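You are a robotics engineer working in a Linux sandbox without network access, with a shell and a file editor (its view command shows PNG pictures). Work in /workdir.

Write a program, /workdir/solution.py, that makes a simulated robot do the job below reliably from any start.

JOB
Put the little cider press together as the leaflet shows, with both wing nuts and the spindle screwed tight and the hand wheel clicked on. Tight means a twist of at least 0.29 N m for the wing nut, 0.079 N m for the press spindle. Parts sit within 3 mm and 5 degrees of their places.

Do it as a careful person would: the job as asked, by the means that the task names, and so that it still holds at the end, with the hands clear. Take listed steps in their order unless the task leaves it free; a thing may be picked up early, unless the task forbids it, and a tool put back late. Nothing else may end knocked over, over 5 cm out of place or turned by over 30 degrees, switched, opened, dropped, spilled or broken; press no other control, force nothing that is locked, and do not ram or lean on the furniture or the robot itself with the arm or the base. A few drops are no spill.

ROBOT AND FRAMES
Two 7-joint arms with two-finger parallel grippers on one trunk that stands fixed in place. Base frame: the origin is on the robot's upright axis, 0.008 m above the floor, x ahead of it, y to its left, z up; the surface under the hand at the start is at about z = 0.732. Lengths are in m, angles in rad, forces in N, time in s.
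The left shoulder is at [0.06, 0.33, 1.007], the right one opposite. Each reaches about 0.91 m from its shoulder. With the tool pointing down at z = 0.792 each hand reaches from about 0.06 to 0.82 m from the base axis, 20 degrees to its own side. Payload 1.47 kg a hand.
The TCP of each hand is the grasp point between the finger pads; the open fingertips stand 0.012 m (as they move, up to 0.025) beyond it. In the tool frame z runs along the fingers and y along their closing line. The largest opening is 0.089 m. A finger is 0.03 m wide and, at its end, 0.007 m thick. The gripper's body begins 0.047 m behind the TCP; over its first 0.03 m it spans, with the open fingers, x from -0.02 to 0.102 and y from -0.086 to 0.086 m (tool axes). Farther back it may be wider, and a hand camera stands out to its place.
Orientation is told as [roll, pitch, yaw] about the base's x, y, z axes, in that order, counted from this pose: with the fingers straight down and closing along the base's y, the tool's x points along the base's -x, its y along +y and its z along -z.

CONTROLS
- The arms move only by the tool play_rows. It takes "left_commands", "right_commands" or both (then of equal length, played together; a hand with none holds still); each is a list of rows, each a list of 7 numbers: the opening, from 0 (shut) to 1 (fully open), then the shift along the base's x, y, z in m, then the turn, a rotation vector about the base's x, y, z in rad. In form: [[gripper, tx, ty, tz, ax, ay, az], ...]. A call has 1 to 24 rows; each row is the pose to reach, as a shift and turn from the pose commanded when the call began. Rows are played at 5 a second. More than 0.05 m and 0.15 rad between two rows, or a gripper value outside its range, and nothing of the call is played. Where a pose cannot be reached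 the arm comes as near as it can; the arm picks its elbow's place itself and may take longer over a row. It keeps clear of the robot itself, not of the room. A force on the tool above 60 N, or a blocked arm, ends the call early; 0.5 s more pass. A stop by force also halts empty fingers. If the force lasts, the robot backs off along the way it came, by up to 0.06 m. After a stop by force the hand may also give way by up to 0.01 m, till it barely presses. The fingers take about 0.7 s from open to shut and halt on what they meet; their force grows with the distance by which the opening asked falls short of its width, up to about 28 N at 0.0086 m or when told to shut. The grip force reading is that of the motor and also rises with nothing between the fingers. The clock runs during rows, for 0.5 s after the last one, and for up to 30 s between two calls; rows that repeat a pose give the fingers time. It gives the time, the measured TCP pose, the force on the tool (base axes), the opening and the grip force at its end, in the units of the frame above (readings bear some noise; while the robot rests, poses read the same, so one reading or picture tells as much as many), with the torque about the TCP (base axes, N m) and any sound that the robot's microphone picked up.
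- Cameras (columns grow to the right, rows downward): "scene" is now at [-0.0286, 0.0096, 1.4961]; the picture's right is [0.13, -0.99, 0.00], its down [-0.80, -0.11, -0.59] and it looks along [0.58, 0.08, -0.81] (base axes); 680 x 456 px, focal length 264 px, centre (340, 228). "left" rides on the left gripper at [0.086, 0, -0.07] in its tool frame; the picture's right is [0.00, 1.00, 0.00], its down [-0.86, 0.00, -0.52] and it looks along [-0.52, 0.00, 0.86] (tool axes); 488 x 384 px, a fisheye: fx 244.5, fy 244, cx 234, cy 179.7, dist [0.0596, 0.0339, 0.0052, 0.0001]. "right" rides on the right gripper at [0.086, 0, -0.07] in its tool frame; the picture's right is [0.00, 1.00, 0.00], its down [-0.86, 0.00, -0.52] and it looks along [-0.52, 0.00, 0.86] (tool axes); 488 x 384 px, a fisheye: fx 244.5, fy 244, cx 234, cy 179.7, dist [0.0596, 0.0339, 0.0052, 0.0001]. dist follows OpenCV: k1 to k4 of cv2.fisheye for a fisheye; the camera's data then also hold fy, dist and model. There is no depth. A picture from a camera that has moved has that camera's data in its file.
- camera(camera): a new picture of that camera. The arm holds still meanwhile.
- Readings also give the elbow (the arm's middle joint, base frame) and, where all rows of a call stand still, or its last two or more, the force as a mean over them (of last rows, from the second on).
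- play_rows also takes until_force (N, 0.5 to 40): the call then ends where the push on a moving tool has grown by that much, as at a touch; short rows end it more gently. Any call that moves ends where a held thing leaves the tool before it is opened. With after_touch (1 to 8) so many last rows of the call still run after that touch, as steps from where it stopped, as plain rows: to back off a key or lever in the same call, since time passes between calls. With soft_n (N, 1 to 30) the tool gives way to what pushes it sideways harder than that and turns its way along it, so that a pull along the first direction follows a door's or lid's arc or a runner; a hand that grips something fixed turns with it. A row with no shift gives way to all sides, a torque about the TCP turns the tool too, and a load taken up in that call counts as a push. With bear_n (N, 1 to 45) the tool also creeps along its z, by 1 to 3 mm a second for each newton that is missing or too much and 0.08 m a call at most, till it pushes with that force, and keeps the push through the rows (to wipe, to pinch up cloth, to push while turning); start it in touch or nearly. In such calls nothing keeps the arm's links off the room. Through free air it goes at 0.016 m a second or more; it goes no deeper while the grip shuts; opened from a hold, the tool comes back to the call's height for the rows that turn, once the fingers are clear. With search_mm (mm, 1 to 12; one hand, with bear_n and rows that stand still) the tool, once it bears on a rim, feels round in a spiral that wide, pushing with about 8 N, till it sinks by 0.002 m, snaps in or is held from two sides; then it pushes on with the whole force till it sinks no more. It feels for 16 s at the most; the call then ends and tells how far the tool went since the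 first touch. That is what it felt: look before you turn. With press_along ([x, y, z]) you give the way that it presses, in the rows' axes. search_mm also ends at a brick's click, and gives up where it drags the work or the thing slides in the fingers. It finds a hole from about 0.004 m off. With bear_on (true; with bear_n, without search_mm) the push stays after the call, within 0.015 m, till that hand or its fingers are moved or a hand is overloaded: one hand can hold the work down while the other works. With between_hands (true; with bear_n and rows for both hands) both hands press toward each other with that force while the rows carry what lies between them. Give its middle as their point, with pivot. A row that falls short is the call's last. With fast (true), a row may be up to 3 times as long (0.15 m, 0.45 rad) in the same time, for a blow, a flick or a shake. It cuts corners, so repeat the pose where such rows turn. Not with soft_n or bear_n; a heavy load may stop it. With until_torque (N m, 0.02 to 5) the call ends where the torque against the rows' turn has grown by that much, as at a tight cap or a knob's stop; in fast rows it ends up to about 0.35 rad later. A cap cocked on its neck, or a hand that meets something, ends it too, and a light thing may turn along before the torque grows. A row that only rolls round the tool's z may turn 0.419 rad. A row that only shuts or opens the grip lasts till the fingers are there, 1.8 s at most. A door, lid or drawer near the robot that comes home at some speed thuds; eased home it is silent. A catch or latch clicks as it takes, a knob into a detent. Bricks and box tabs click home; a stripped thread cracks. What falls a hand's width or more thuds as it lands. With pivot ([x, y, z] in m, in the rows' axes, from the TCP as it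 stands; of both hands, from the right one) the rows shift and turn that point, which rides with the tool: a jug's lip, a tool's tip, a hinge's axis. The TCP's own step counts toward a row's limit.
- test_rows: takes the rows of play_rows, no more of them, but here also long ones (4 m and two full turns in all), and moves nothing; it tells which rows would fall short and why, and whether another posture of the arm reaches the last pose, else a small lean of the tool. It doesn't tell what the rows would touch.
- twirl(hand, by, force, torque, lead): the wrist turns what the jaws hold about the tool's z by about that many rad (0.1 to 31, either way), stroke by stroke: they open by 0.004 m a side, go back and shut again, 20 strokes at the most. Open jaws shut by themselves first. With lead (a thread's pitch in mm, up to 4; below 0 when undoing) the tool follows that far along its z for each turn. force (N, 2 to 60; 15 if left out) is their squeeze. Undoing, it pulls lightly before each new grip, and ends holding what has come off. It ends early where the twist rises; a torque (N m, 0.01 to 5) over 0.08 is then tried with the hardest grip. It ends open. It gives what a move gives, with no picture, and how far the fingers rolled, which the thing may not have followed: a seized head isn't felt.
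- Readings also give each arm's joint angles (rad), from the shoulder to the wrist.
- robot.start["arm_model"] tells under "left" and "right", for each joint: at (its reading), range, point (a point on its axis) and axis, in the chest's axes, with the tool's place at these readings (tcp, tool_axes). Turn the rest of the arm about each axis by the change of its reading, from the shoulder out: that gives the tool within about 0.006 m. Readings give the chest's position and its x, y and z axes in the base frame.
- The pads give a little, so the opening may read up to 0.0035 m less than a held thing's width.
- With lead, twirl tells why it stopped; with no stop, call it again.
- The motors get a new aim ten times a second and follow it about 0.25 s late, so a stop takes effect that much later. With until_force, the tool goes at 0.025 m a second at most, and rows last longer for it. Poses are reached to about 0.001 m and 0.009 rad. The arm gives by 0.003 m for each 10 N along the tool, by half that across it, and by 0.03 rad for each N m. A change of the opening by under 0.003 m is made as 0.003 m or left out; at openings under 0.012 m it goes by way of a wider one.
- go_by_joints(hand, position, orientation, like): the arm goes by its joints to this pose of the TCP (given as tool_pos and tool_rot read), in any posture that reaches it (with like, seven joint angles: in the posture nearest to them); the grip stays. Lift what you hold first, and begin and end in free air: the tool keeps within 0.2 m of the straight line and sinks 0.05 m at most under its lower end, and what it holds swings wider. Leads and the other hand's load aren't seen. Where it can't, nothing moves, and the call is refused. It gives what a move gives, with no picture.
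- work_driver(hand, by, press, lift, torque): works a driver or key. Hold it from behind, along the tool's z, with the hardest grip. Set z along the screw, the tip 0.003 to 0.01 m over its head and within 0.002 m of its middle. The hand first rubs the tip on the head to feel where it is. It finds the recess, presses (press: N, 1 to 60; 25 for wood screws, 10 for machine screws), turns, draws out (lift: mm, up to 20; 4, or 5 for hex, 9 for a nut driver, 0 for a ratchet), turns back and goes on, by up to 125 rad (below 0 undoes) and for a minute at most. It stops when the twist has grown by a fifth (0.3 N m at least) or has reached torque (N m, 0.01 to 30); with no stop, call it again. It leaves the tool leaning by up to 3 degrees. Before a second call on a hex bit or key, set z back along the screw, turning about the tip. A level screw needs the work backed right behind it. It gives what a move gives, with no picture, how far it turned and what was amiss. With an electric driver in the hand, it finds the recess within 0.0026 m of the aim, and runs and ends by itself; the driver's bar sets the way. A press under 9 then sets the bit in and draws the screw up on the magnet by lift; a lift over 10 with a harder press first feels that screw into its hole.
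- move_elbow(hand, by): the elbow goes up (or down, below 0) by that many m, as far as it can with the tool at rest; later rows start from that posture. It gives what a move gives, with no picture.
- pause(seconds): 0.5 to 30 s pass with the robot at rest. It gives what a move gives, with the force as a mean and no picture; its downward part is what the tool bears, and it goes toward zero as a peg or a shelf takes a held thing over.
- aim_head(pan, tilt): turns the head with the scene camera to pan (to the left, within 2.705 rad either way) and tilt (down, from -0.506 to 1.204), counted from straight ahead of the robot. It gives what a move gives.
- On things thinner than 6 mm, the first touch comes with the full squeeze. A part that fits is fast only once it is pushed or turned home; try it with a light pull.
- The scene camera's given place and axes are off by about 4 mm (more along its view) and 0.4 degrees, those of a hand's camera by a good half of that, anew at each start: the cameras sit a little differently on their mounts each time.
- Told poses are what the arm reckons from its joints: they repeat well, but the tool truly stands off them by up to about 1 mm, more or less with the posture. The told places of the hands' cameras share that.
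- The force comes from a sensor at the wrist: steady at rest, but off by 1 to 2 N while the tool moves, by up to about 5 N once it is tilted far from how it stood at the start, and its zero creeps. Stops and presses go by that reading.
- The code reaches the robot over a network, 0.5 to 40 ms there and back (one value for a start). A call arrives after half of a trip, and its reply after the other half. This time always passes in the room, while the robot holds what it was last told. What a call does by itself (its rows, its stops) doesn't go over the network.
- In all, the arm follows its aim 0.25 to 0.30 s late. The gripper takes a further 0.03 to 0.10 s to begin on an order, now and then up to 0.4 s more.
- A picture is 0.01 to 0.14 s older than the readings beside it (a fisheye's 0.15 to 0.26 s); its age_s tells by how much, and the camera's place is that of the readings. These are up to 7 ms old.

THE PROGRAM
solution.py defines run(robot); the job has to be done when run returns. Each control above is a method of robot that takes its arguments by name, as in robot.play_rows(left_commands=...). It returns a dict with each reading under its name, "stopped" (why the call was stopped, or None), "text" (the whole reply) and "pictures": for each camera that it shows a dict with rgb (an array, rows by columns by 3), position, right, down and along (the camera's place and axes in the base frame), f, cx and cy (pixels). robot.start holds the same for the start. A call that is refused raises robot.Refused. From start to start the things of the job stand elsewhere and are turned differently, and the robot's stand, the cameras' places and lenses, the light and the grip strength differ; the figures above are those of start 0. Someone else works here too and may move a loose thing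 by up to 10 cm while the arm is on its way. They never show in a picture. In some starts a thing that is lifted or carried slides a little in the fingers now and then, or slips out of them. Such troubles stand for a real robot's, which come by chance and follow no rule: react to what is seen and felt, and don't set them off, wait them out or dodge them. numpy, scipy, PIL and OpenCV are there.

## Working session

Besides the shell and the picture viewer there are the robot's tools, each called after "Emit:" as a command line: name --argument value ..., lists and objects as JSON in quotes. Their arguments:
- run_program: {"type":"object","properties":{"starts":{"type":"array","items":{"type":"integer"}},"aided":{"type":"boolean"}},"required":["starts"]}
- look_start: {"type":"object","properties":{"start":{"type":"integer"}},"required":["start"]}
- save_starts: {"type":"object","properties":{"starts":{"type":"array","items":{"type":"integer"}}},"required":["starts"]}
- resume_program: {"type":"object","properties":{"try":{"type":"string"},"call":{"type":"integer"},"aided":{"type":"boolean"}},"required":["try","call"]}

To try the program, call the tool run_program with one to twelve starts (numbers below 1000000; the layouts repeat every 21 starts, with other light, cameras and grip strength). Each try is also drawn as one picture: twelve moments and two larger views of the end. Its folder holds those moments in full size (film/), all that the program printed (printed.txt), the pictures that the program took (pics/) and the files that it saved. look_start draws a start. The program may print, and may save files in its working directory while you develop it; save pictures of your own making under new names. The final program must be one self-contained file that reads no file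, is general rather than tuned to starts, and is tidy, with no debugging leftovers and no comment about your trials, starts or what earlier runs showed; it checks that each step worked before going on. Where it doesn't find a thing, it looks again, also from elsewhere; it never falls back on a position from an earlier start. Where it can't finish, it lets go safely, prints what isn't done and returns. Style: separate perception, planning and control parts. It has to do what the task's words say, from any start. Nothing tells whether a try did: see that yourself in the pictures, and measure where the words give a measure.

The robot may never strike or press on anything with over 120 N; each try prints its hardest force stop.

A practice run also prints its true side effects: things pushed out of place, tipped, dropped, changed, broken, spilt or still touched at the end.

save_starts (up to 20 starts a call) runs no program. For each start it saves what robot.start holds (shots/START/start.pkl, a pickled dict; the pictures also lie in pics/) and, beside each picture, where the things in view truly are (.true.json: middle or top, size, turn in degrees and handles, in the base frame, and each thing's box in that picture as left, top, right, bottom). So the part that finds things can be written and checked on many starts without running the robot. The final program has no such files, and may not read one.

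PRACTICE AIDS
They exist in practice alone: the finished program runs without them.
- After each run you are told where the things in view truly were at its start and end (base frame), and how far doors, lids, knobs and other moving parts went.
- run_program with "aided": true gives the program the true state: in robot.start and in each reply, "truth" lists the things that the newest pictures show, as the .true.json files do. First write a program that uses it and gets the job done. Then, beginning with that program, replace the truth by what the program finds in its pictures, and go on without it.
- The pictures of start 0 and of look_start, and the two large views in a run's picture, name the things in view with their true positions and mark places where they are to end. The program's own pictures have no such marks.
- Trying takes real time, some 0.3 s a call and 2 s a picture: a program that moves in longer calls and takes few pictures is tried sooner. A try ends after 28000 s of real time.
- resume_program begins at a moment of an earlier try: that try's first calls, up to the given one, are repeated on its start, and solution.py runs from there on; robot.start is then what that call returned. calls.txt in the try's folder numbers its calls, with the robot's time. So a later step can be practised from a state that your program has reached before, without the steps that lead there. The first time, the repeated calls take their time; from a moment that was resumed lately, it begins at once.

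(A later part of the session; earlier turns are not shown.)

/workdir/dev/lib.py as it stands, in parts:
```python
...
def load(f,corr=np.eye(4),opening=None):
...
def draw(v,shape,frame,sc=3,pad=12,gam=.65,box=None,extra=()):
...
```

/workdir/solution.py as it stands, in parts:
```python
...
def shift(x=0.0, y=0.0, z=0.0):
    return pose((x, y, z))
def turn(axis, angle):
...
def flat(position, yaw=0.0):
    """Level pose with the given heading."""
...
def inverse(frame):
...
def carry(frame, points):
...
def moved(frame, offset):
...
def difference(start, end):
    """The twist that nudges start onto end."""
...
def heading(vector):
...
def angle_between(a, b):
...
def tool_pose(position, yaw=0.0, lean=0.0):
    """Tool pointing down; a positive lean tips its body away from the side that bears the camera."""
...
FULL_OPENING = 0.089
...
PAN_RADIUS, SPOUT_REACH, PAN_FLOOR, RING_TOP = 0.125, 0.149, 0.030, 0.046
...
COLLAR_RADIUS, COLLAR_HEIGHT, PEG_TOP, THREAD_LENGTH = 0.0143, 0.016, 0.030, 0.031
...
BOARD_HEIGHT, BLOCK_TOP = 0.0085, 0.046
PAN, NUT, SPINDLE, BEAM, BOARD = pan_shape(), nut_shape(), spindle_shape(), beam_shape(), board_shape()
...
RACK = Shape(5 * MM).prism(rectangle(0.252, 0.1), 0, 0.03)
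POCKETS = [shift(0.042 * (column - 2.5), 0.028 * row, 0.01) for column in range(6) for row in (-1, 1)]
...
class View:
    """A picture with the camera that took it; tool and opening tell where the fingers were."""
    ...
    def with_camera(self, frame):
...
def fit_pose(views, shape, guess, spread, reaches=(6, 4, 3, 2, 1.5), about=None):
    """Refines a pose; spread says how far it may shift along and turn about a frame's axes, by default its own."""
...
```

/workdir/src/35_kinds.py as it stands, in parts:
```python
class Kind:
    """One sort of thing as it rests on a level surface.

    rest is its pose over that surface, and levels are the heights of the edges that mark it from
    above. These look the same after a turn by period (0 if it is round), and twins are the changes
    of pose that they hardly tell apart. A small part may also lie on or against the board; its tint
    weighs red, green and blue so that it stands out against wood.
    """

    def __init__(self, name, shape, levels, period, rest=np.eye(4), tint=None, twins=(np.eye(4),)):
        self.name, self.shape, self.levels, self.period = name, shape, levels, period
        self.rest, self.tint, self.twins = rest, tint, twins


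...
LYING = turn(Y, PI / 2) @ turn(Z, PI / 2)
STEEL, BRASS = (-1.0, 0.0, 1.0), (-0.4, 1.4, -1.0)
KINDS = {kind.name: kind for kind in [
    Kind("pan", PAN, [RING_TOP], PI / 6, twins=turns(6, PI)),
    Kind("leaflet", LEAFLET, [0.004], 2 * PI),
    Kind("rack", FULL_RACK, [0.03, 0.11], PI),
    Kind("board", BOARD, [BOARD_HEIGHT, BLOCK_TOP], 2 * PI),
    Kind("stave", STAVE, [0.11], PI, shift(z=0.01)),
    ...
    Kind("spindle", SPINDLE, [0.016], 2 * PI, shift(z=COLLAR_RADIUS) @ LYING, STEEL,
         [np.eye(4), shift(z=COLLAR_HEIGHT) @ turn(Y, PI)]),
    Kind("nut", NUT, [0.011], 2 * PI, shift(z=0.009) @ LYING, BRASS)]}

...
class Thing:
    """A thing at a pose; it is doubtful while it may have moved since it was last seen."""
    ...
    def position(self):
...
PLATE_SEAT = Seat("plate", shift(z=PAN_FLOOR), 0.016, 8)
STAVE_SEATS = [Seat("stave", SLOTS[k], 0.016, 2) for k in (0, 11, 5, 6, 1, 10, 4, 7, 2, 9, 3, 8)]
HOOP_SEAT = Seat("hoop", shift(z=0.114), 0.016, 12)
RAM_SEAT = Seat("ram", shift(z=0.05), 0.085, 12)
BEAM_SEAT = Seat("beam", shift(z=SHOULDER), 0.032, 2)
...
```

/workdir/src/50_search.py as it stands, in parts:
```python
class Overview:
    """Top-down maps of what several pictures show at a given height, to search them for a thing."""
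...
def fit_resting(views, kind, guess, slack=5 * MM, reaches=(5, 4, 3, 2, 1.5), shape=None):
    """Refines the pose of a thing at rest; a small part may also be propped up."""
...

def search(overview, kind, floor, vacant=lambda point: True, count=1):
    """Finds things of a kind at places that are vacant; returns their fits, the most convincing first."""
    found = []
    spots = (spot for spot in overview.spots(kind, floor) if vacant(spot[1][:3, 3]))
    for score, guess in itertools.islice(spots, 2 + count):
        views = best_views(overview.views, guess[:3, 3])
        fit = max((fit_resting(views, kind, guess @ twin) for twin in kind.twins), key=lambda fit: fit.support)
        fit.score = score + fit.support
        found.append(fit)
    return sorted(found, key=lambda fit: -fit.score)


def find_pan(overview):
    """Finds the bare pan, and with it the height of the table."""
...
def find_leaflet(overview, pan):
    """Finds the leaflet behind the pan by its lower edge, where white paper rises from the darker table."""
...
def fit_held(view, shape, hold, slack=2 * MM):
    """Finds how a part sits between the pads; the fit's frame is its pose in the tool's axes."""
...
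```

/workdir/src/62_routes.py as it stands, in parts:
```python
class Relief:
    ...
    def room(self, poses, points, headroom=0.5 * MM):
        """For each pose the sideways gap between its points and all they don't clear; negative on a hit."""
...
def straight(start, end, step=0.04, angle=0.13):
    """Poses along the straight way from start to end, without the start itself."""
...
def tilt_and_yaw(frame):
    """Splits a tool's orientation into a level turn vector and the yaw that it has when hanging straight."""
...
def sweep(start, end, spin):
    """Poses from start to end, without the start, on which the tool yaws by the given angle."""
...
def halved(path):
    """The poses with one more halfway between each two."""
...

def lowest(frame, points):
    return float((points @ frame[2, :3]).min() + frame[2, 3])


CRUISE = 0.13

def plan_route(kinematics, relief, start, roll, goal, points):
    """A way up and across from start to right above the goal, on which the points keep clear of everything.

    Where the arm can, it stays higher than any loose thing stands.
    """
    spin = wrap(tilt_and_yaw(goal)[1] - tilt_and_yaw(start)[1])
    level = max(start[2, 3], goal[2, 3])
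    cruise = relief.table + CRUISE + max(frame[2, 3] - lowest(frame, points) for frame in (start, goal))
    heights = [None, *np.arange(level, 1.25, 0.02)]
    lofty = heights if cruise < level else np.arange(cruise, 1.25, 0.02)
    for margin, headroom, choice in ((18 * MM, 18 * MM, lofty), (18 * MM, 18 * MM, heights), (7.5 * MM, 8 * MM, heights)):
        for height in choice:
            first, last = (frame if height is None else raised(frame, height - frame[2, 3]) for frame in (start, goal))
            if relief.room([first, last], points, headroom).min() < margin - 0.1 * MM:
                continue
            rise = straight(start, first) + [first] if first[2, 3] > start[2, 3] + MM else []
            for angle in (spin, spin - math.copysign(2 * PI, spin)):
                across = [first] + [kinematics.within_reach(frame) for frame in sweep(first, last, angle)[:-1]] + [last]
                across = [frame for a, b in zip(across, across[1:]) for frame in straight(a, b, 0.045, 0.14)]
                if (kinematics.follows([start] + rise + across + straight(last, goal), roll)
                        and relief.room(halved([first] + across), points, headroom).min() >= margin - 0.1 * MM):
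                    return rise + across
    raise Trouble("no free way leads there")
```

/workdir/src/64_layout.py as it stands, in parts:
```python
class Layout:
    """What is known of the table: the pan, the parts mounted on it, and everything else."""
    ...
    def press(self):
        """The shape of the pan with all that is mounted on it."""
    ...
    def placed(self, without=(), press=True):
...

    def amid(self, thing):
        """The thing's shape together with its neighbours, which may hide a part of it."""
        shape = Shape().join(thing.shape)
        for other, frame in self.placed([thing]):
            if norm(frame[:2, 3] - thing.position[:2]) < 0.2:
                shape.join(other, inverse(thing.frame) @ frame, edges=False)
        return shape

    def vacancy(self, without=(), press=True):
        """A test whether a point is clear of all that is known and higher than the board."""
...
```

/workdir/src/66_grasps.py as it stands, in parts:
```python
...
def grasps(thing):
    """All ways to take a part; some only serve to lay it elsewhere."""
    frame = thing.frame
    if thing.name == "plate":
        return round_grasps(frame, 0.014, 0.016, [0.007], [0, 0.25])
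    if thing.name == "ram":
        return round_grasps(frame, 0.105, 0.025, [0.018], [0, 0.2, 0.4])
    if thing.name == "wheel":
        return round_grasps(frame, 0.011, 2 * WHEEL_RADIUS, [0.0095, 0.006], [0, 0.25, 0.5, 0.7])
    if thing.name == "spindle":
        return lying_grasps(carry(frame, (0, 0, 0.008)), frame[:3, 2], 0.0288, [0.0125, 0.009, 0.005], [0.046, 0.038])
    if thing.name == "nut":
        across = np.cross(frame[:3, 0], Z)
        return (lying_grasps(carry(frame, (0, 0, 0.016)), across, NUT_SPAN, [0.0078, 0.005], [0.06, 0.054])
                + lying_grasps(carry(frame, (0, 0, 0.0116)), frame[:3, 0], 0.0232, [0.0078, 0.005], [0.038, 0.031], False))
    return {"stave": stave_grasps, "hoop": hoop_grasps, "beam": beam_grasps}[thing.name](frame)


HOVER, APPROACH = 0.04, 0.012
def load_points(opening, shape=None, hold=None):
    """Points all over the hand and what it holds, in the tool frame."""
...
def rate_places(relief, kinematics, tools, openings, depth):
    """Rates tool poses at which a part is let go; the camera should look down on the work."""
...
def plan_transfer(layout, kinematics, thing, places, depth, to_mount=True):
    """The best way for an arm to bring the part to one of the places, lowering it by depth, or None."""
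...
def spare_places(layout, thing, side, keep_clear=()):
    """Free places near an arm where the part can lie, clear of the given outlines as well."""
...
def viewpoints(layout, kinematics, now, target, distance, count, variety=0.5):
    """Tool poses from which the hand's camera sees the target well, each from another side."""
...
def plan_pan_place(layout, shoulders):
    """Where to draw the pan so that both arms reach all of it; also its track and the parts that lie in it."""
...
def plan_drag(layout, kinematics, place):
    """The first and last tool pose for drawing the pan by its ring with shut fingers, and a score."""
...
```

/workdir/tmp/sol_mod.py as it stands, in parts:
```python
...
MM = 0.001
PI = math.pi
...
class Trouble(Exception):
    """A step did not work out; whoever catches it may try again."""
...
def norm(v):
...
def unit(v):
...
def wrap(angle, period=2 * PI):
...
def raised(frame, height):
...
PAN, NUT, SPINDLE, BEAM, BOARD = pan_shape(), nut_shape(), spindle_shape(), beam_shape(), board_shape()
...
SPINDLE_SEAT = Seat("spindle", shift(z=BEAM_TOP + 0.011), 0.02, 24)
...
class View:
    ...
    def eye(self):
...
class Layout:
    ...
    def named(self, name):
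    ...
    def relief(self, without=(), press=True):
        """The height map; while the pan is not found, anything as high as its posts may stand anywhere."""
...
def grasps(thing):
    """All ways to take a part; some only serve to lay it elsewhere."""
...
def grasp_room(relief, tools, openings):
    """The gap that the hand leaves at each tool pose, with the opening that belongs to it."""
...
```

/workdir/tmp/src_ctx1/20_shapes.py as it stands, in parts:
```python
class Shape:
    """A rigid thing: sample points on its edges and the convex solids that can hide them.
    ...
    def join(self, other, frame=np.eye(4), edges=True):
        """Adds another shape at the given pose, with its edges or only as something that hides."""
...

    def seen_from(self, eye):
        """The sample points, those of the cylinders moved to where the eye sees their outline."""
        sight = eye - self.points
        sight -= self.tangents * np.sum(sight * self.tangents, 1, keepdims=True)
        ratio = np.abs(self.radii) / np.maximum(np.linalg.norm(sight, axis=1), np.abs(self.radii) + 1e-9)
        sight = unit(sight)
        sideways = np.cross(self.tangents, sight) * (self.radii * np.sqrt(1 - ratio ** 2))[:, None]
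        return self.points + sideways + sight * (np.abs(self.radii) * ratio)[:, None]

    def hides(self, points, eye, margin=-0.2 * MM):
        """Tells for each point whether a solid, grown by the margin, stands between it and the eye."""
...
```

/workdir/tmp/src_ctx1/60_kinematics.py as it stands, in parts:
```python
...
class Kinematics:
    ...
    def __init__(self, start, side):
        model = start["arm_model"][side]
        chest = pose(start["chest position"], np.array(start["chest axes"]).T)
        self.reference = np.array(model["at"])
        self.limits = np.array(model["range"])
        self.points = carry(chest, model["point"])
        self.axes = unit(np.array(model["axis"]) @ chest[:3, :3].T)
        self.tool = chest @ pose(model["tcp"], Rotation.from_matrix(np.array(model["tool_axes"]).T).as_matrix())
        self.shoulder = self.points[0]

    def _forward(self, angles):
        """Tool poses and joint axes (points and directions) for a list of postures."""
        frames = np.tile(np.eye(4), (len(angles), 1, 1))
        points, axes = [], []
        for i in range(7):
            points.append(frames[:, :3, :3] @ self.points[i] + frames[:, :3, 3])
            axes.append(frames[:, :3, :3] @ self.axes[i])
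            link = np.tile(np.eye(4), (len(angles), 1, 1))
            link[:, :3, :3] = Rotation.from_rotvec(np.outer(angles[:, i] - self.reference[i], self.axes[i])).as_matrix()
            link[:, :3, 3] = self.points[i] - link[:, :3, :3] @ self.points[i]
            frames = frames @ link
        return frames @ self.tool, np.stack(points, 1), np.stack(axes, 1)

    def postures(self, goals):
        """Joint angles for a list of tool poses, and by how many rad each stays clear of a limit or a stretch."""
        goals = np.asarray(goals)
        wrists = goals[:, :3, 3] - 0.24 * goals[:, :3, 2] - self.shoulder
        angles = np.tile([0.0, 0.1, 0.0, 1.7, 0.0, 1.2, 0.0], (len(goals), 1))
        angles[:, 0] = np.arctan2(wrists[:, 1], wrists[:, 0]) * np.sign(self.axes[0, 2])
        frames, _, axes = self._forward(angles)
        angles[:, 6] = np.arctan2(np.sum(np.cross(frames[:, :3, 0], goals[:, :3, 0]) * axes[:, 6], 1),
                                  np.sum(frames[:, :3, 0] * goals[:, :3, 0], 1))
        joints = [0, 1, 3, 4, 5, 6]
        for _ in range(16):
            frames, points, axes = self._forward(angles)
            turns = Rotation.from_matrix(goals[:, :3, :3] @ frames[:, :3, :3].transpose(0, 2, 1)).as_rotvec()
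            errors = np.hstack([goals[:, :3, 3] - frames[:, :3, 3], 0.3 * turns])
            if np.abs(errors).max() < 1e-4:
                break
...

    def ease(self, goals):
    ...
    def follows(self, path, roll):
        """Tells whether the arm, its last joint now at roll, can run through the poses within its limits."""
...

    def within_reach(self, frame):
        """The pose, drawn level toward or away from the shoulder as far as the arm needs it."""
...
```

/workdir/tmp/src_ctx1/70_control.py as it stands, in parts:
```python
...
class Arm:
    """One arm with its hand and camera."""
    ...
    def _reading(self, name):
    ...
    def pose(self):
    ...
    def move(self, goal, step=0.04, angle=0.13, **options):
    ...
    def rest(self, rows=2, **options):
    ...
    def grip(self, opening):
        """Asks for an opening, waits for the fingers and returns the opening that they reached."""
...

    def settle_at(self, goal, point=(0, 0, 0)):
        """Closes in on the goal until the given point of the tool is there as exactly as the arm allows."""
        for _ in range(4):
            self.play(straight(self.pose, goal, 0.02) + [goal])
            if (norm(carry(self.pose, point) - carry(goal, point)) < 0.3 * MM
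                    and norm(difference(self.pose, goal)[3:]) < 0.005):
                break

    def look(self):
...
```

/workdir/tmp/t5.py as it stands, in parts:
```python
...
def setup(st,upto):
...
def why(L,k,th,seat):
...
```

```bash
cd /workdir && python3 - <<'E'
def sub(f,a,b):
    s=open(f).read(); assert s.count(a)==1,(f,a,s.count(a)); open(f,'w').write(s.replace(a,b))
s=open('src/60_kinematics.py').read()
a=s.index('    def _forward'); b=s.index('    def postures')
s=s[:a]+'''    def _forward(self, angles):
        """Tool poses and joint axes (points and directions) for a list of postures."""
        turned = (angles - self.reference).T[..., None, None]
        links = np.eye(4) + np.sin(turned) * self.twists[:, None] + (1 - np.cos(turned)) * (self.twists @ self.twists)[:, None]
        frames = np.array(list(itertools.accumulate(links, np.matmul)))
        points = np.einsum("jnab,jb->nja", frames[..., :3, :3], self.points) + frames[..., :3, 3].transpose(1, 0, 2)
        return frames[-1] @ self.tool, points, np.einsum("jnab,jb->nja", frames[..., :3, :3], self.axes)

'''+s[b:]
s=s.replace('''        self.shoulder = self.points[0]
''','''        self.shoulder = self.points[0]
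        self.twists = np.zeros((7, 4, 4))
        self.twists[:, :3, :3] = np.cross(np.eye(3), self.axes[:, None])
        self.twists[:, :3, 3] = np.cross(self.points, self.axes)
''')
a=s.index('    def within_reach')
s=s[:a]+'''    def within_reach(self, path):
        """The poses, each drawn level toward or away from the shoulder as far as the arm needs it."""
        path = np.array(path)
        wrists = (path[:, :3, 3] - 0.24 * path[:, :3, 2] - self.shoulder) * (1, 1, 0)
        inward = unit(wrists) * np.sign(0.45 - np.linalg.norm(wrists, axis=1, keepdims=True))
        hard = np.arange(len(path))
        for step in (0.005, 0.01, 0.015, 0.02, 0.03, 0.04, 0.06):
            hard = hard[self.ease(path[hard]) <= 0]
            path[hard, :3, 3] += inward[hard] * step
        return list(path)


'''
open('src/60_kinematics.py','w').write(s)
s=open('src/62_routes.py').read()
s=s[:s.index('def plan_route')]+'''def plan_route(kinematics, relief, start, roll, goal, points):
    """A way up, across and down from start to goal, on which the points keep clear of everything.

    Where the arm can, it crosses higher than any loose thing stands.
    """
    spin = wrap(tilt_and_yaw(goal)[1] - tilt_and_yaw(start)[1])
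    level = max(start[2, 3], goal[2, 3])
    cruise = relief.table + CRUISE + max(frame[2, 3] - lowest(frame, points) for frame in (start, goal))
    heights = [None, *np.arange(level, 1.25, 0.02)]
    lofty = heights if cruise < level else np.arange(cruise, 1.25, 0.02)
    for margin, headroom, choice in ((17 * MM, 18 * MM, lofty), (17 * MM, 18 * MM, heights), (4 * MM, 8 * MM, heights)):
        for height, angle in itertools.product(choice, (spin, spin - math.copysign(2 * PI, spin))):
            first, last = (frame if height is None else raised(frame, height - frame[2, 3]) for frame in (start, goal))
            across = [first] + sweep(first, last, angle)
            if relief.room(across, points, headroom).min() < margin or not kinematics.may_roll(across, roll):
                continue
            corners = [start] + kinematics.within_reach(straight(start, first) + across + straight(last, goal)[:-1]) + [goal]
            path = [frame for a, b in zip(corners, corners[1:]) for frame in straight(a, b, 0.045, 0.14)]
            aside = [frame for frame in halved(path) if not (above(frame, start) or above(frame, goal))]
            if (kinematics.follows([start] + path, roll)
                    and (not aside or relief.room(aside, points, headroom).min() >= margin)):
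                return path
    raise Trouble("no free way leads there")


'''
s=s.replace('''def lowest(frame, points):''','''def above(frame, other):
    """Tells whether two poses differ only in their height."""
    return np.abs(raised(frame, other[2, 3] - frame[2, 3]) - other).max() < 1e-4


def lowest(frame, points):''')
s=s.replace(" or not kinematics.may_roll(across, roll)","")
open('src/62_routes.py','w').write(s)
E
cat >> tmp/t5.py <<'E'
  L,K=setup(8,SPINDLE_SEAT); th=L.named('spindle')[0]; why(L,K['right'],th,SPINDLE_SEAT); print(th.frame); print([(t.name,t.position) for t in L.things]); o=grasps(th); print(grasp_room(L.relief(),[g.tool for g in o],[g.opening for g in o]).max(),grasp_room(L.relief([th]),[g.tool for g in o],[g.width for g in o]).max())
  v=sv(8,'r0'); cv2.imwrite('tmp/a.png',draw(v,SPINDLE,th.frame,6,50))
E
time python3 tmp/t5.py
```

```text
nut [ 694. -333.  759.] stud [512. -88. 947.] grasps 0 
nut [ 694. -333.  759.] stud [488. 118. 947.] grasps 0 
nut [ 810. -174.  752.] stud [470. -59. 947.] grasps 0 
nut [ 810. -174.  752.] stud [470. 149. 947.] grasps 0 
nut [774. -84. 751.] stud [446. -29. 946.] grasps 28 ease 450 434 room 558 both 370
    5.6 [ 0.46  1.06  0.    0.95 -0.49  0.99 -1.75] [ 1.08  0.67  0.    1.38 -0.8   1.95  2.38] 0.018000000000000002 ok z [ 0.29 -0.87 -0.4 ] x [ 0.13 -0.38  0.91]
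    5.6 [ 0.46  1.06  0.    0.95 -0.49  0.99 -1.75] [ 1.14  0.12  0.    2.22 -1.24  1.31  2.31] 0.018000000000000002 ok z [ 0.82 -0.41 -0.4 ] x [ 0.36 -0.18  0.91]
    5.6 [ 0.46  1.06  0.    0.95 -0.49  0.99 -1.75] [ 1.15  0.3   0.    1.98 -1.06  1.52  2.33] 0.018000000000000002 ok z [ 0.68 -0.61 -0.4 ] x [ 0.3  -0.27  0.91]
nut [774. -84. 751.] stud [434. 179. 946.] grasps 28 ease 292 288 room 559 both 219
    5.6 [ 0.46  1.06  0.    0.95 -0.49  0.99 -1.75] [ 1.32  0.72  0.    1.35 -1.1   1.55  2.11] 0.018000000000000002 ok z [ 0.82 -0.41 -0.4 ] x [ 0.36 -0.18  0.91]
    5.6 [ 0.46  1.06  0.    0.95 -0.49  0.99 -1.75] [ 1.3   0.51  0.    1.69 -1.26  1.28  2.14] 0.018000000000000002 ok z [ 0.9  -0.18 -0.4 ] x [ 0.4  -0.08  0.91]
    5.6 [ 0.46  1.06  0.    0.95 -0.49  0.99 -1.75] [ 0.56  0.56  0.    1.6   1.21  1.36 -2.13] 0.018000000000000002 ok z [-0.5   0.76 -0.4 ] x [-0.22  0.34  0.91]
ram [ 728. -227.  745.] stud [500. -15. 795.] grasps 52 ease 576 576 room 624 both 576
    6.2 [ 0.15  0.82  0.    1.05 -0.    1.27 -1.94] [ 0.62  0.29  0.    1.85 -0.    1.   -2.08] 0.018000000000000002 ok z [ 0.  0. -1.] x [-0.9   0.43  0.  ]
    6.2 [ 0.15  0.82  0.    1.05 -0.    1.27 -1.94] [ 0.62  0.29  0.    1.85 -0.    1.    1.59] 0.018000000000000002 ok z [ 0.  0. -1.] x [ 0.57 -0.82  0.  ]
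    6.2 [ 0.15  0.82  0.    1.05 -0.    1.27 -1.94] [ 0.62  0.29  0.    1.85 -0.    1.    1.07] 0.018000000000000002 ok z [ 0.  0. -1.] x [ 0.9  -0.43  0.  ]
ram [ 716. -176.  734.] stud [545.  45. 783.] grasps 53 ease 573 552 room 636 both 552
    6.3 [0.23 0.81 0.   1.09 0.   1.24 2.33] [0.66 0.55 0.   1.5  0.   1.09 1.04] 0.018000000000000002 ok z [ 0.  0. -1.] x [ 0.93 -0.37  0.  ]
    6.3 [0.23 0.81 0.   1.09 0.   1.24 2.33] [0.66 0.55 0.   1.5  0.   1.09 0.52] 0.018000000000000002 ok z [ 0.  0. -1.] x [0.99 0.14 0.  ]
    6.3 [0.23 0.81 0.   1.09 0.   1.24 2.33] [ 0.66  0.55  0.    1.5   0.    1.09 -0.01] 0.018000000000000002 ok z [ 0.  0. -1.] x [0.79 0.62 0.  ]
wheel [ 873. -246.  741.] stud [500.  15. 955.] grasps 1 ease 8 8 room 12 both 8
    3.4 [ 0.02  1.16  0.    0.89  0.81  0.67 -1.32] [ 0.4   0.55  0.    1.33  0.6   1.64 -2.15] 0.018000000000000002 ok z [-0.51  0.4  -0.76] x [-0.6   0.47  0.64]
    3.4 [ 0.02  1.16  0.    0.89  0.81  0.67 -1.32] [ 0.83  0.05  0.    2.1  -0.88  0.77  1.56] 0.018000000000000002 ok z [ 0.64 -0.09 -0.76] x [ 0.76 -0.11  0.64]
    3.4 [ 0.02  1.16  0.    0.89  0.81  0.67 -1.32] [ 0.93  0.28  0.    1.76 -0.75  1.24  1.9 ] 0.018000000000000002 ok z [ 0.51 -0.4  -0.76] x [ 0.6  -0.47  0.64]
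wheel [ 782. -124.  749.] stud [455.  45. 963.] grasps 24 ease 250 237 room 288 both 237
    5.7 [ 0.29  1.    0.    1.04 -0.07  0.84  0.33] [ 0.7   0.12  0.    1.87  0.23  0.99 -0.97] 0.018000000000000002 ok z [ 0.    0.25 -0.97] x [0.01 0.97 0.25]
    5.7 [ 0.29  1.    0.    1.04 -0.07  0.84  0.33] [ 0.85  0.3   0.    1.59 -0.24  1.35  1.98] 0.018000000000000002 ok z [ 0.12 -0.22 -0.97] x [ 0.47 -0.85  0.25]
    5.7 [ 0.29  1.    0.    1.04 -0.07  0.84  0.33] [ 0.85  0.2   0.    1.75 -0.27  1.16  1.49] 0.018000000000000002 ok z [ 0.21 -0.13 -0.97] x [ 0.83 -0.5   0.25]
[[-3.05  3.05]
 [-2.02  2.06]
 [-3.05  3.05]
 [-0.05  3.16]
 [-3.05  3.05]
 [-1.66  3.11]
 [-3.05  3.05]]
spindle [ 562. -365.  759.] stud [497. -36. 952.] grasps 0 
[[-0.75 -0.08  0.65  0.56]
 [ 0.66 -0.09  0.75 -0.37]
 [ 0.    0.99  0.12  0.76]
 [ 0.    0.    0.    1.  ]]
[('leaflet', array([ 0.79, -0.05,  0.74])), ('rack', array([0.72, 0.23, 0.74])), ('board', array([ 0.68, -0.36,  0.75])), ('wheel', array([ 0.77, -0.46,  0.74])), ('spindle', array([ 0.56, -0.37,  0.76]))]
0.0045000000000000005 -1.0
real	0m7.663s
user	0m7.803s
sys	0m0.083s
```

View /workdir/tmp/a.png

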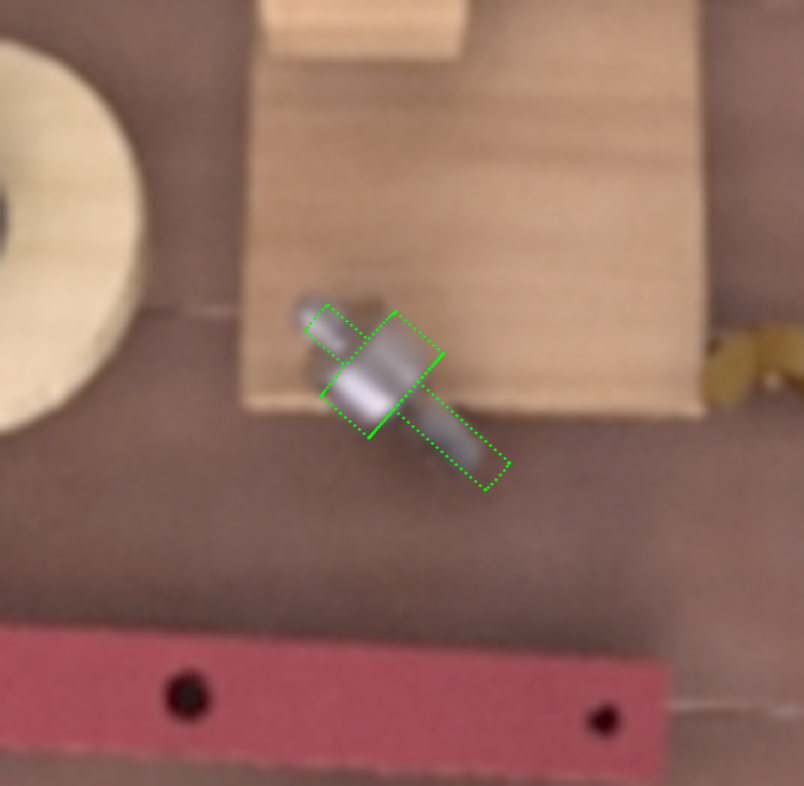

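```bash
cd /workdir && python3 - <<'E'
def sub(f,a,b):
    s=open(f).read(); assert s.count(a)==1,(f,a,s.count(a)); open(f,'w').write(s.replace(a,b))
sub('src/35_kinds.py','''    of pose that they hardly tell apart. A small part may also lie on or against the board; its tint
    weighs red, green and blue so that it stands out against wood.
    """

    def __init__(self, name, shape, levels, period, rest=np.eye(4), tint=None, twins=(np.eye(4),)):
        self.name, self.shape, self.levels, self.period = name, shape, levels, period
        self.rest, self.tint, self.twins = rest, tint, twins
''','''    of pose that they hardly tell apart. A small part may also lie on the board or, with one of its
    slants, against it; its tint weighs red, green and blue so that it stands out against wood.
    """

    def __init__(self, name, shape, levels, period, rest=np.eye(4), tint=None, twins=(np.eye(4),), slants=(np.eye(4),)):
        self.name, self.shape, self.levels, self.period = name, shape, levels, period
        self.rest, self.tint, self.twins, self.slants = rest, tint, twins, slants
''')
sub('src/35_kinds.py','''         [np.eye(4), shift(z=COLLAR_HEIGHT) @ turn(Y, PI)]),
    Kind("nut", NUT, [0.011], 2 * PI, shift(z=0.009) @ LYING, BRASS)]}''','''         [np.eye(4), shift(z=COLLAR_HEIGHT) @ turn(Y, PI)], [turn(X, pitch) for pitch in (-0.5, -0.25, 0, 0.25, 0.5)]),
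    Kind("nut", NUT, [0.011], 2 * PI, shift(z=0.009) @ LYING, BRASS,
         slants=[turn(X, pitch) @ turn(Z, roll) for pitch in (-0.35, 0, 0.35) for roll in (-0.35, 0, 0.35)])]}''')
sub('src/50_search.py','''def search(overview''','''def fit_closely(views, kind, guess, floor, shape):
    """Fits a thing in close pictures, trying the ways in which a small part may be propped up."""
    guesses = [guess]
    if kind.tint:
        level = flat((*guess[:2, 3], floor), heading((guess @ inverse(kind.rest))[:3, 0])) @ kind.rest
        guesses += [raised(level @ twin @ slant, lift)
                    for twin in kind.twins for slant in kind.slants for lift in (0, BOARD_HEIGHT)]
    rough = sorted((fit_resting(views, kind, frame, reaches=(9, 6, 4, 3)) for frame in guesses), key=lambda fit: -fit.support)
    fits = [fit_resting(views, kind, fit.frame, 3 * MM, (3, 2, 2, 1.5)) for fit in rough[:4]]
    best = max(fits, key=lambda fit: fit.support).frame
    return fit_resting(views, kind, best, 2 * MM, (2, 1.5), Shape().join(kind.shape).join(shape, inverse(best), edges=False))


def search(overview''')
sub('src/66_grasps.py','[0.0125, 0.009, 0.005], [0.046, 0.038]','[0.0125, 0.009, 0.004], [0.046, 0.038]')
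E
cat > src/72_hand.py <<'E'
class Hand(Arm):
    """An arm that knows the table, and what it holds."""

    def __init__(self, robot, side, readings, layout):
        super().__init__(robot, side, readings)
        self.layout = layout
        self.load = None
        self.grasp = None

    def points(self):
        if self.load is None:
            return load_points(self.asked)
        return load_points(self.grasp.width, self.load.shape, self.load.frame)

    def play(self, poses, **options):
        reply = super().play(poses, **options)
        if self.load is not None and self.opening < self.grasp.width / 2:
            thing, self.load = self.load, None
            thing.frame, thing.doubtful = self.pose @ thing.frame, True
            self.layout.things.append(thing)
            raise Trouble(f"the {thing.name} has slipped out of the fingers")
        return reply

    def travel(self, goal, opening=None):
        """Goes to the goal clear of everything, feeling its way once it is down among the loose things."""
        if opening is not None:
            self.asked = min(self.asked, opening)
        for _ in range(3):
            points = self.points()
            path = plan_route(self.kinematics, self.layout.relief(), self.pose, self.roll, goal, points)
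            brisk = list(path)
            while len(brisk) > 1 and above(brisk[-2], goal) and lowest(brisk[-1], points) < self.layout.table + CRUISE - 0.02:
                brisk.pop()
            reply = self.play(brisk + brisk[-1:])
            if not reply["stopped"] and len(brisk) < len(path) and self.is_near(brisk[-1]):
                reply = self.move(goal, 0.02, until_force=7)
            if reply["stopped"]:
                raise Trouble(f"the {self.side} arm was stopped: {reply['stopped']}")
            if self.is_near(goal):
                break
        else:
            raise Trouble(f"the {self.side} arm falls short")
        if opening is not None and opening > self.asked:
            self.grip(opening)

    def is_near(self, goal):
        twist = difference(self.pose, goal)
        return norm(twist[:3]) < 5 * MM and norm(twist[3:]) < 0.04

    def rise(self, height, step=0.02):
        self.play(straight(self.pose, raised(self.pose, height), step) + [raised(self.pose, height)])

    def lower(self, goal, force, beyond=0.0):
        """Feels its way down to the goal, or so far beyond it, and returns how far above the goal it stopped."""
        self.move(raised(goal, -beyond), 2.5 * MM, until_force=force)
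        return self.pose[2, 3] - goal[2, 3]

    def park(self):
        sign = 1 if self.side == "left" else -1
        goal = tool_pose((0.33, sign * 0.56, 1.06), PI + sign * 0.7)
        if not self.is_near(goal):
            self.travel(goal)

    def look_at(self, target, distance, count, variety=0.5):
        views = []
        for goal in viewpoints(self.layout, self.kinematics, self.pose, target, distance, count, variety):
            self.travel(goal, None if self.load else FULL_OPENING)
            views.append(self.look())
        return views

    def pick(self, thing, number):
        """Takes the thing with the grasp of that number, after a last look from right above."""
        grasp = grasps(thing)[number]
        self.travel(raised(grasp.tool, HOVER), grasp.opening)
        thing.doubtful = True
        fit = fit_resting([self.look()], thing.kind, thing.frame, 1.5 * MM, (6, 4, 3, 2, 1.5), self.layout.amid(thing))
        if fit.support < 0.25:
            raise Trouble(f"the {thing.name} is not where it was")
        thing.frame = fit.frame
        grasp = grasps(thing)[number]
        self.settle_at(raised(grasp.tool, HOVER - 0.012), tolerance=0.6 * MM)
        if self.lower(grasp.tool, 5) > 2 * MM:
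            raise Trouble(f"the fingers met something on their way to the {thing.name}")
        self.settle_at(grasp.tool, tolerance=0.6 * MM)
        width = self.grip(0)
        if abs(width - grasp.width) > 4 * MM:
            self.grip(grasp.opening)
            raise Trouble(f"the fingers did not get hold of the {thing.name}")
        self.layout.things.remove(thing)
        thing.frame = inverse(self.pose) @ thing.frame
        self.load, self.grasp = thing, grasp
        self.rise(HOVER - 0.01)

    def release(self):
        """Lets go of the load, rises clear of it and returns it at the pose where it was left."""
        thing, self.load = self.load, None
        thing.frame = self.pose @ thing.frame
        self.grip(self.grasp.release)
        self.rise(HOVER)
        return thing

    def check_hold(self):
        """Looks how the load now sits in the fingers, and returns the picture."""
        view = self.look()
        fit = fit_held(view, self.load.shape, self.load.frame)
        if fit.support > 0.25:
            self.load.frame = fit.frame
        return view

    def tool_for(self, places, depth):
        """Of the places, the one at which the load is best let go, as the tool pose for it."""
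        tools = [place @ inverse(self.load.frame) for place in places]
        scores = rate_places(self.layout.relief(), self.kinematics, tools, [self.grasp.release] * len(tools), depth)
        scores -= [norm(difference(self.pose, tool)[3:]) * 2 for tool in tools]
        if scores.max() < -50:
            raise Trouble(f"the {self.load.name} cannot be set down as it is held")
        return tools[int(np.argmax(scores))]

    def set_down(self, place):
        self.travel(raised(place @ inverse(self.load.frame), 0.02))
        self.check_hold()
        self.lower(place @ inverse(self.load.frame), 3, 8 * MM)
        self.layout.things.append(self.release())

    def insert(self, seat, place):
        """Sets the load into its seat; place is the pose on the pan that it is brought to first."""
        layout = self.layout
        self.travel(raised(layout.pan @ place @ inverse(self.load.frame), seat.depth + APPROACH))
        for attempt in range(3):
            view = self.check_hold()
            hidden = layout.press().join(self.load.shape, inverse(layout.pan) @ view.tool @ self.load.frame, edges=False)
            fit = fit_press([view], hidden, layout.pan)
            if fit.support < 0.25:
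                raise Trouble("the pan is not where it was")
            layout.pan = fit.frame
            goal = layout.pan @ place @ inverse(self.load.frame)
            self.settle_at(raised(goal, seat.depth + 4 * MM), self.load.position)
            left = self.lower(goal, 5, 0.02)
            if left > seat.depth / 2 and attempt:
                self.rest(8, bear_n=10, search_mm=4, press_along=[0, 0, -1])
                left = self.pose[2, 3] - goal[2, 3]
            if left < seat.depth / 2:
                return
            self.move(raised(goal, seat.depth + APPROACH), 0.01)
        raise Trouble(f"the {self.load.name} does not go in")


E
cat > src/80_job.py <<'E'
# ======================================================================================
# The job
# ======================================================================================

SURVEY = {"right": [(0.45, -0.36, 0.0), (0.68, -0.33, 0.0), (0.64, -0.1, 0.3), (0.42, -0.08, 0.3)],
          "left": [(0.45, 0.5, 0.0), (0.66, 0.36, 0.0), (0.45, 0.25, 0.0)]}


class Job:
    def __init__(self, robot):
        self.layout, readings = Layout(), dict(robot.start)
        self.hands = {side: Hand(robot, side, readings, self.layout) for side in ("left", "right")}

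    def hand(self, side):
        """The hand of that side, with the other one out of its way."""
        self.hands["left" if side == "right" else "right"].park()
        return self.hands[side]

    def side_of(self, position):
        return "left" if position[1] > 0 else "right"

    def overview(self):
        views = []
        for side, stations in SURVEY.items():
            hand, own = self.hand(side), []
            for x, y, yaw in stations:
                hand.travel(tool_pose((x, y, 1.02), PI + yaw, 0.54), FULL_OPENING)
                own.append(hand.look())
            correction = calibrate(own)[0] if self.layout.pan is None else np.eye(4)
            hand.correction = hand.correction @ correction
            views += [view.with_camera(view.frame @ correction) for view in own]
        return Overview(views, (0.18, -0.62), (1.0, 0.8), 2 * MM)

    def survey(self):
        layout, overview = self.layout, self.overview()
        fit = find_pan(overview)
        if fit.support < 0.4:
            raise Trouble("the pan is not to be seen")
        layout.pan, layout.table = fit.frame, fit.frame[2, 3]
        layout.things = [Thing(KINDS["leaflet"], find_leaflet(overview, layout.pan))]
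        for name in ("rack", "board", "hoop", "ram", "plate", "beam", "wheel", "spindle", "nut", "nut"):
            frame = search(overview, KINDS[name], layout.table, layout.vacancy())[0].frame
            layout.things.append(Thing(KINDS[name], frame, RACK if name == "rack" else None))
            if name == "rack":
                layout.things += [Thing(KINDS["stave"], frame @ pocket) for pocket in POCKETS]

    def inspect(self, thing):
        """Makes sure of where a thing is, from close by."""
        layout, hand = self.layout, self.hand(self.side_of(thing.position))
        views = hand.look_at(thing.position, 0.19 if thing.kind.tint else 0.26, 2)
        fit = fit_closely(views, thing.kind, thing.frame, layout.table, layout.around(thing))
        if fit.support < 0.3:
            raise Trouble(f"the {thing.name} is not where it was")
        thing.frame, thing.doubtful = fit.frame, False

    def draw_pan_near(self):
        layout = self.layout
        place, track, blockers = plan_pan_place(layout, [hand.kinematics.shoulder for hand in self.hands.values()])
        for thing in blockers:
            self.inspect(thing)
            self.lay_aside(thing, [track])
        if norm(place - layout.pan) > 0:
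            plans = {side: plan_drag(layout, hand.kinematics, place) for side, hand in self.hands.items()}
            side = max(plans, key=lambda side: plans[side][0])
            hand, (_, first, last) = self.hand(side), plans[side]
            hand.travel(first, 0)
            hand.move(last, 0.01, until_force=35)
            ahead = unit(last[:3, 3] - first[:3, 3])
            hand.move(moved(hand.pose, unit(last[:3, 3] - hand.pose[:3, 3]) * 0 + (last - hand.pose)[:3, 3] * 2 * (1, 1, 0)), 0.01, until_force=35)
            layout.pan = moved(place, (hand.pose - last)[:3, 3] * (1, 1, 0))
            hand.move(moved(hand.pose, -0.02 * ahead), 0.01)
        for side in ("right", "left"):
            hand = self.hand(side)
            views = hand.look_at(layout.pan[:3, 3] + Z * RING_TOP, 0.25, 4, 3)
            layout.pan = fit_pose(views, PAN, layout.pan, [8 * MM, 8 * MM, MM, 0, 0, 0.06], (14, 10, 6, 4, 3)).frame
            correction, support = calibrate(views, layout.pan)
            hand.correction = hand.correction @ correction
            views = [view.with_camera(view.frame @ correction) for view in views]
            fit = fit_pose(views, PAN, layout.pan, [2 * MM, 2 * MM, 2 * MM, 0, 0, 0.02], (4, 3, 2, 1.5))
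            if fit.support < 0.45:
                raise Trouble("the pan is not where it should be")
            layout.pan, layout.table = fit.frame, fit.frame[2, 3]

    def lay_aside(self, thing, keep_clear=()):
        hand = self.hand(self.side_of(thing.position))
        places = spare_places(self.layout, thing, hand.side, keep_clear)
        plan = plan_transfer(self.layout, hand.kinematics, thing, places, 0.01, to_mount=False)
        if plan is None:
            raise Trouble(f"the {thing.name} cannot be taken")
        hand.pick(thing, plan.number)
        hand.set_down(plan.place)

    def mount(self, seat):
        layout = self.layout
        shoulders = [hand.kinematics.shoulder for hand in self.hands.values()]
        thing = min(layout.named(seat.name), key=lambda thing: min(norm(thing.position - shoulder) for shoulder in shoulders))
        for _ in range(3):
            if thing.name != "stave" or thing.doubtful:
                self.inspect(thing)
            hand = self.hand(self.side_of(thing.position))
            plan = plan_transfer(layout, hand.kinematics, thing, [layout.pan @ frame for frame in seat.frames], seat.depth)
            if plan:
                break
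            self.lay_aside(thing)
        else:
            raise Trouble(f"the {thing.name} cannot be brought to its place")
        place = inverse(layout.pan) @ plan.place
        hand.pick(thing, plan.number)
        hand.insert(seat, place)
        hand.release()
        fit = fit_seated([hand.look()], thing.shape, thing.frame, layout.around(thing))
        thing.frame = inverse(layout.pan) @ fit.frame
        layout.mounted.append(thing)

    def steps(self):
        yield "looking the table over", self.survey
        yield "drawing the pan near", self.draw_pan_near
        for seat in [PLATE_SEAT, *STAVE_SEATS, HOOP_SEAT, RAM_SEAT, BEAM_SEAT]:
            yield f"mounting the {seat.name}", functools.partial(self.mount, seat)


def run(robot):
    job = Job(robot)
    for label, step in job.steps():
        step()
E
python3 - <<'E'
def sub(f,a,b):
    s=open(f).read(); assert s.count(a)==1,(f,a,s.count(a)); open(f,'w').write(s.replace(a,b))
sub('/workdir/src/64_layout.py','''    def amid(self, thing):
        """The thing's shape together with its neighbours, which may hide a part of it."""
        shape = Shape().join(thing.shape)
        for other, frame in self.placed([thing]):
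            if norm(frame[:2, 3] - thing.position[:2]) < 0.2:
                shape.join(other, inverse(thing.frame) @ frame, edges=False)
        return shape
''','''    def around(self, thing):
        """The thing's neighbours, as a shape that may hide a part of it."""
        shape = Shape()
        for other, frame in self.placed([thing]):
            if norm(frame[:2, 3] - thing.position[:2]) < 0.2:
                shape.join(other, frame, edges=False)
        return shape
''')
sub('/workdir/src/20_shapes.py','''    def seen_from(''','''    def amid(self, frame, surroundings):
        """This shape, standing at the given pose, with the surroundings as something that hides."""
        return Shape().join(self).join(surroundings, inverse(frame), edges=False)

    def seen_from(''')
sub('/workdir/src/50_search.py','''def fit_closely(views, kind, guess, floor, shape):''','''def fit_closely(views, kind, guess, floor, surroundings):''')
sub('/workdir/src/50_search.py','''Shape().join(kind.shape).join(shape, inverse(best), edges=False))''','''kind.shape.amid(best, surroundings))''')
sub('/workdir/src/72_hand.py','''        fit = fit_resting([self.look()], thing.kind, thing.frame, 1.5 * MM, (6, 4, 3, 2, 1.5), self.layout.amid(thing))
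''','''        shape = thing.shape.amid(thing.frame, self.layout.around(thing))
        fit = fit_resting([self.look()], thing.kind, thing.frame, 1.5 * MM, (6, 4, 3, 2, 1.5), shape)
''')
sub('/workdir/src/70_control.py','''    def settle_at(self, goal, point=(0, 0, 0)):
        """Closes in on the goal until the given point of the tool is there as exactly as the arm allows."""
        for _ in range(4):
            self.play(straight(self.pose, goal, 0.02) + [goal])
            if (norm(carry(self.pose, point) - carry(goal, point)) < 0.3 * MM
                    and norm(difference(self.pose, goal)[3:]) < 0.005):
                break
''','''    def settle_at(self, goal, point=(0, 0, 0), tolerance=0.3 * MM):
        """Closes in on the goal until the given point of the tool is there as exactly as the arm allows."""
        for _ in range(4):
            if (norm(carry(self.pose, point) - carry(goal, point)) < tolerance
                    and norm(difference(self.pose, goal)[3:]) < 16 * tolerance):
                break
            self.play(straight(self.pose, goal, 0.02) + [goal])
''')
s=open('/workdir/src/50_search.py').read().rstrip('\n')+'''


def fit_press(views, shape, guess):
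    return fit_pose(views, shape, guess, [2 * MM, 2 * MM, 0.7 * MM, 0, 0, 0.02])


def fit_seated(views, shape, guess, surroundings):
    """Finds how a part stands on the pan."""
    return fit_pose(views, shape.amid(guess, surroundings), guess, [MM, MM, 2 * MM, 0.015, 0.015, 0.03], (5, 4, 3, 2, 1.5))


'''
open('/workdir/src/50_search.py','w').write(s)
E
cat > dev/dbg.py <<'E'
import pickle as _pk, time as _time, sys as _sys
np.set_printoptions(precision=1, suppress=True, linewidth=200)
_call, _look = Arm.call, Arm.look
_count = [0]; _t0 = _time.time(); _state = {}
def _dbg_call(self, control, **a):
    try: r = _call(self, control, **a)
    finally: _count[0] += 1
    notes = [l for l in r["text"].split("\n") if (l.split(":")[0] not in r or l.startswith("stopped")) and "joints allow" not in l and l != "taken" and "as much as was asked" not in l and not l.startswith("truth")]
    for l in notes:
        if "push on the tool grew" not in l and "force grew" not in l: print(f"   #{_count[0]} {self.side[0]} !", l[:330])
    if r.get("truth"): _state["truth"] = r["truth"]
    return r
def _dbg_look(self):
    v = _look(self); v.tag = f"v{_count[0]:04d}{self.side[0]}"
    _pk.dump(dict(frame=v.frame, tool=v.tool, opening=v.opening, picture=v.picture, correction=self.correction), open(v.tag + ".pkl", "wb"))
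    return v
_init = View.__init__
def _dbg_init(self, picture, *a, **k):
    _init(self, picture, *a, **k); self.picture = picture
View.__init__ = _dbg_init
Arm.call, Arm.look = _dbg_call, _dbg_look
def say(a, tag=""):
    print(f"#{_count[0]}", tag, "p", a.pose[:3, 3] * 1000, "F", a.force, "T", (a.torque*100).round(), "w %.1f" % (a.opening * 1000), "gf", a._reading("grip_force"))
def show(tag, f):
    fr = getattr(f, "frame", f)
    print(tag, fr[:3, 3] * 1000, "x", (fr[:3, 0] * 1000).round(), "z", (fr[:3, 2] * 1000).round(), "" if fr is f else "sup %.2f n %d" % (f.support, f.count))
_depth = [0]
def _trace_fit(name, guess_at):
    inner = globals()[name]
    def outer(*a, **k):
        _depth[0] += 1
        try: f = inner(*a, **k)
        finally: _depth[0] -= 1
        if not _depth[0]:
            vs = a[0] if isinstance(a[0], list) else [a[0]] if isinstance(a[0], View) else []
            g = f[0] if isinstance(f, list) and f else f
            if isinstance(g, Fit):
                d = difference(a[guess_at], g.frame) if guess_at is not None else None
                print("  ", name, a[1].name if len(a) > 1 and isinstance(a[1], Kind) else "", *[getattr(v, "tag", "?") for v in vs], "sup %.2f n %d" % (g.support, g.count), "at", g.frame[:3, 3] * 1000,
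                      *(["d", d[:3] * 1000, np.degrees(d[3:])] if d is not None else ["scores", [round(x.score, 2) for x in f]] if isinstance(f, list) else []))
                _pk.dump((name, [getattr(v, "tag", "?") for v in vs], a[1].name if len(a) > 1 and isinstance(a[1], Kind) else None, a[guess_at] if guess_at is not None else None, g.frame, g.support), open("fits.pk", "ab"))
        return f
    globals()[name] = outer
for _n, _g in (("fit_pose", 2), ("fit_resting", 2), ("fit_closely", 2), ("fit_held", 2), ("fit_press", 2), ("fit_seated", 2), ("search", None), ("find_pan", None)):
    _trace_fit(_n, _g)
def _trace(cls, name, after):
    inner = getattr(cls, name)
    def outer(self, *a, **k):
        r = inner(self, *a, **k); after(self, a, k, r); return r
    setattr(cls, name, outer)
_trace(Hand, "lower", lambda h, a, k, r: print("   #%d lower %.0fN left %.1f dxy" % (_count[0], a[1], r * 1000), (h.pose[:2, 3] - a[0][:2, 3]) * 1000, "F", h.force))
_trace(Arm, "grip", lambda h, a, k, r: a[0] == 0 and print("   #%d shut %.1f F" % (_count[0], r * 1000), h.force, "tilt %.0f" % np.degrees(angle_between(h.pose[:3, 2], -Z))))
_calibrate = calibrate
def calibrate(*a):
    c, s = _calibrate(*a); print("   calibrate", difference(np.eye(4), c) * 1000, "%.2f" % s); return c, s
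if "Job" in globals():
    _steps = Job.steps
    def _dbg_steps(self):
        for label, step in _steps(self):
            if any(w in label for w in globals().get("SKIP", ())): continue
            def wrapped(label=label, step=step):
                h = self.hands["left"]; print("== #%d %s t=%.0f real=%.0f" % (_count[0], label, h.readings.get("time", 0), _time.time() - _t0), flush=True)
                _pk.dump(dict(layout=[self.layout.table, self.layout.pan, [(t.name, t.frame) for t in self.layout.mounted], [(t.name, t.frame) for t in self.layout.things]],
                              hands={s: (h.correction, h.asked) for s, h in self.hands.items()}, readings={k: v for k, v in h.readings.items() if k != "pictures"}, label=label), open("state%04d.pk" % _count[0], "wb"))
                return step()
            yield label, wrapped
    Job.steps = _dbg_steps
E
python3 dev/build.py dev/dbg.py && python3 -c "import ast;ast.parse(open('/workdir/solution.py').read())"
```

```text
(no output)
```

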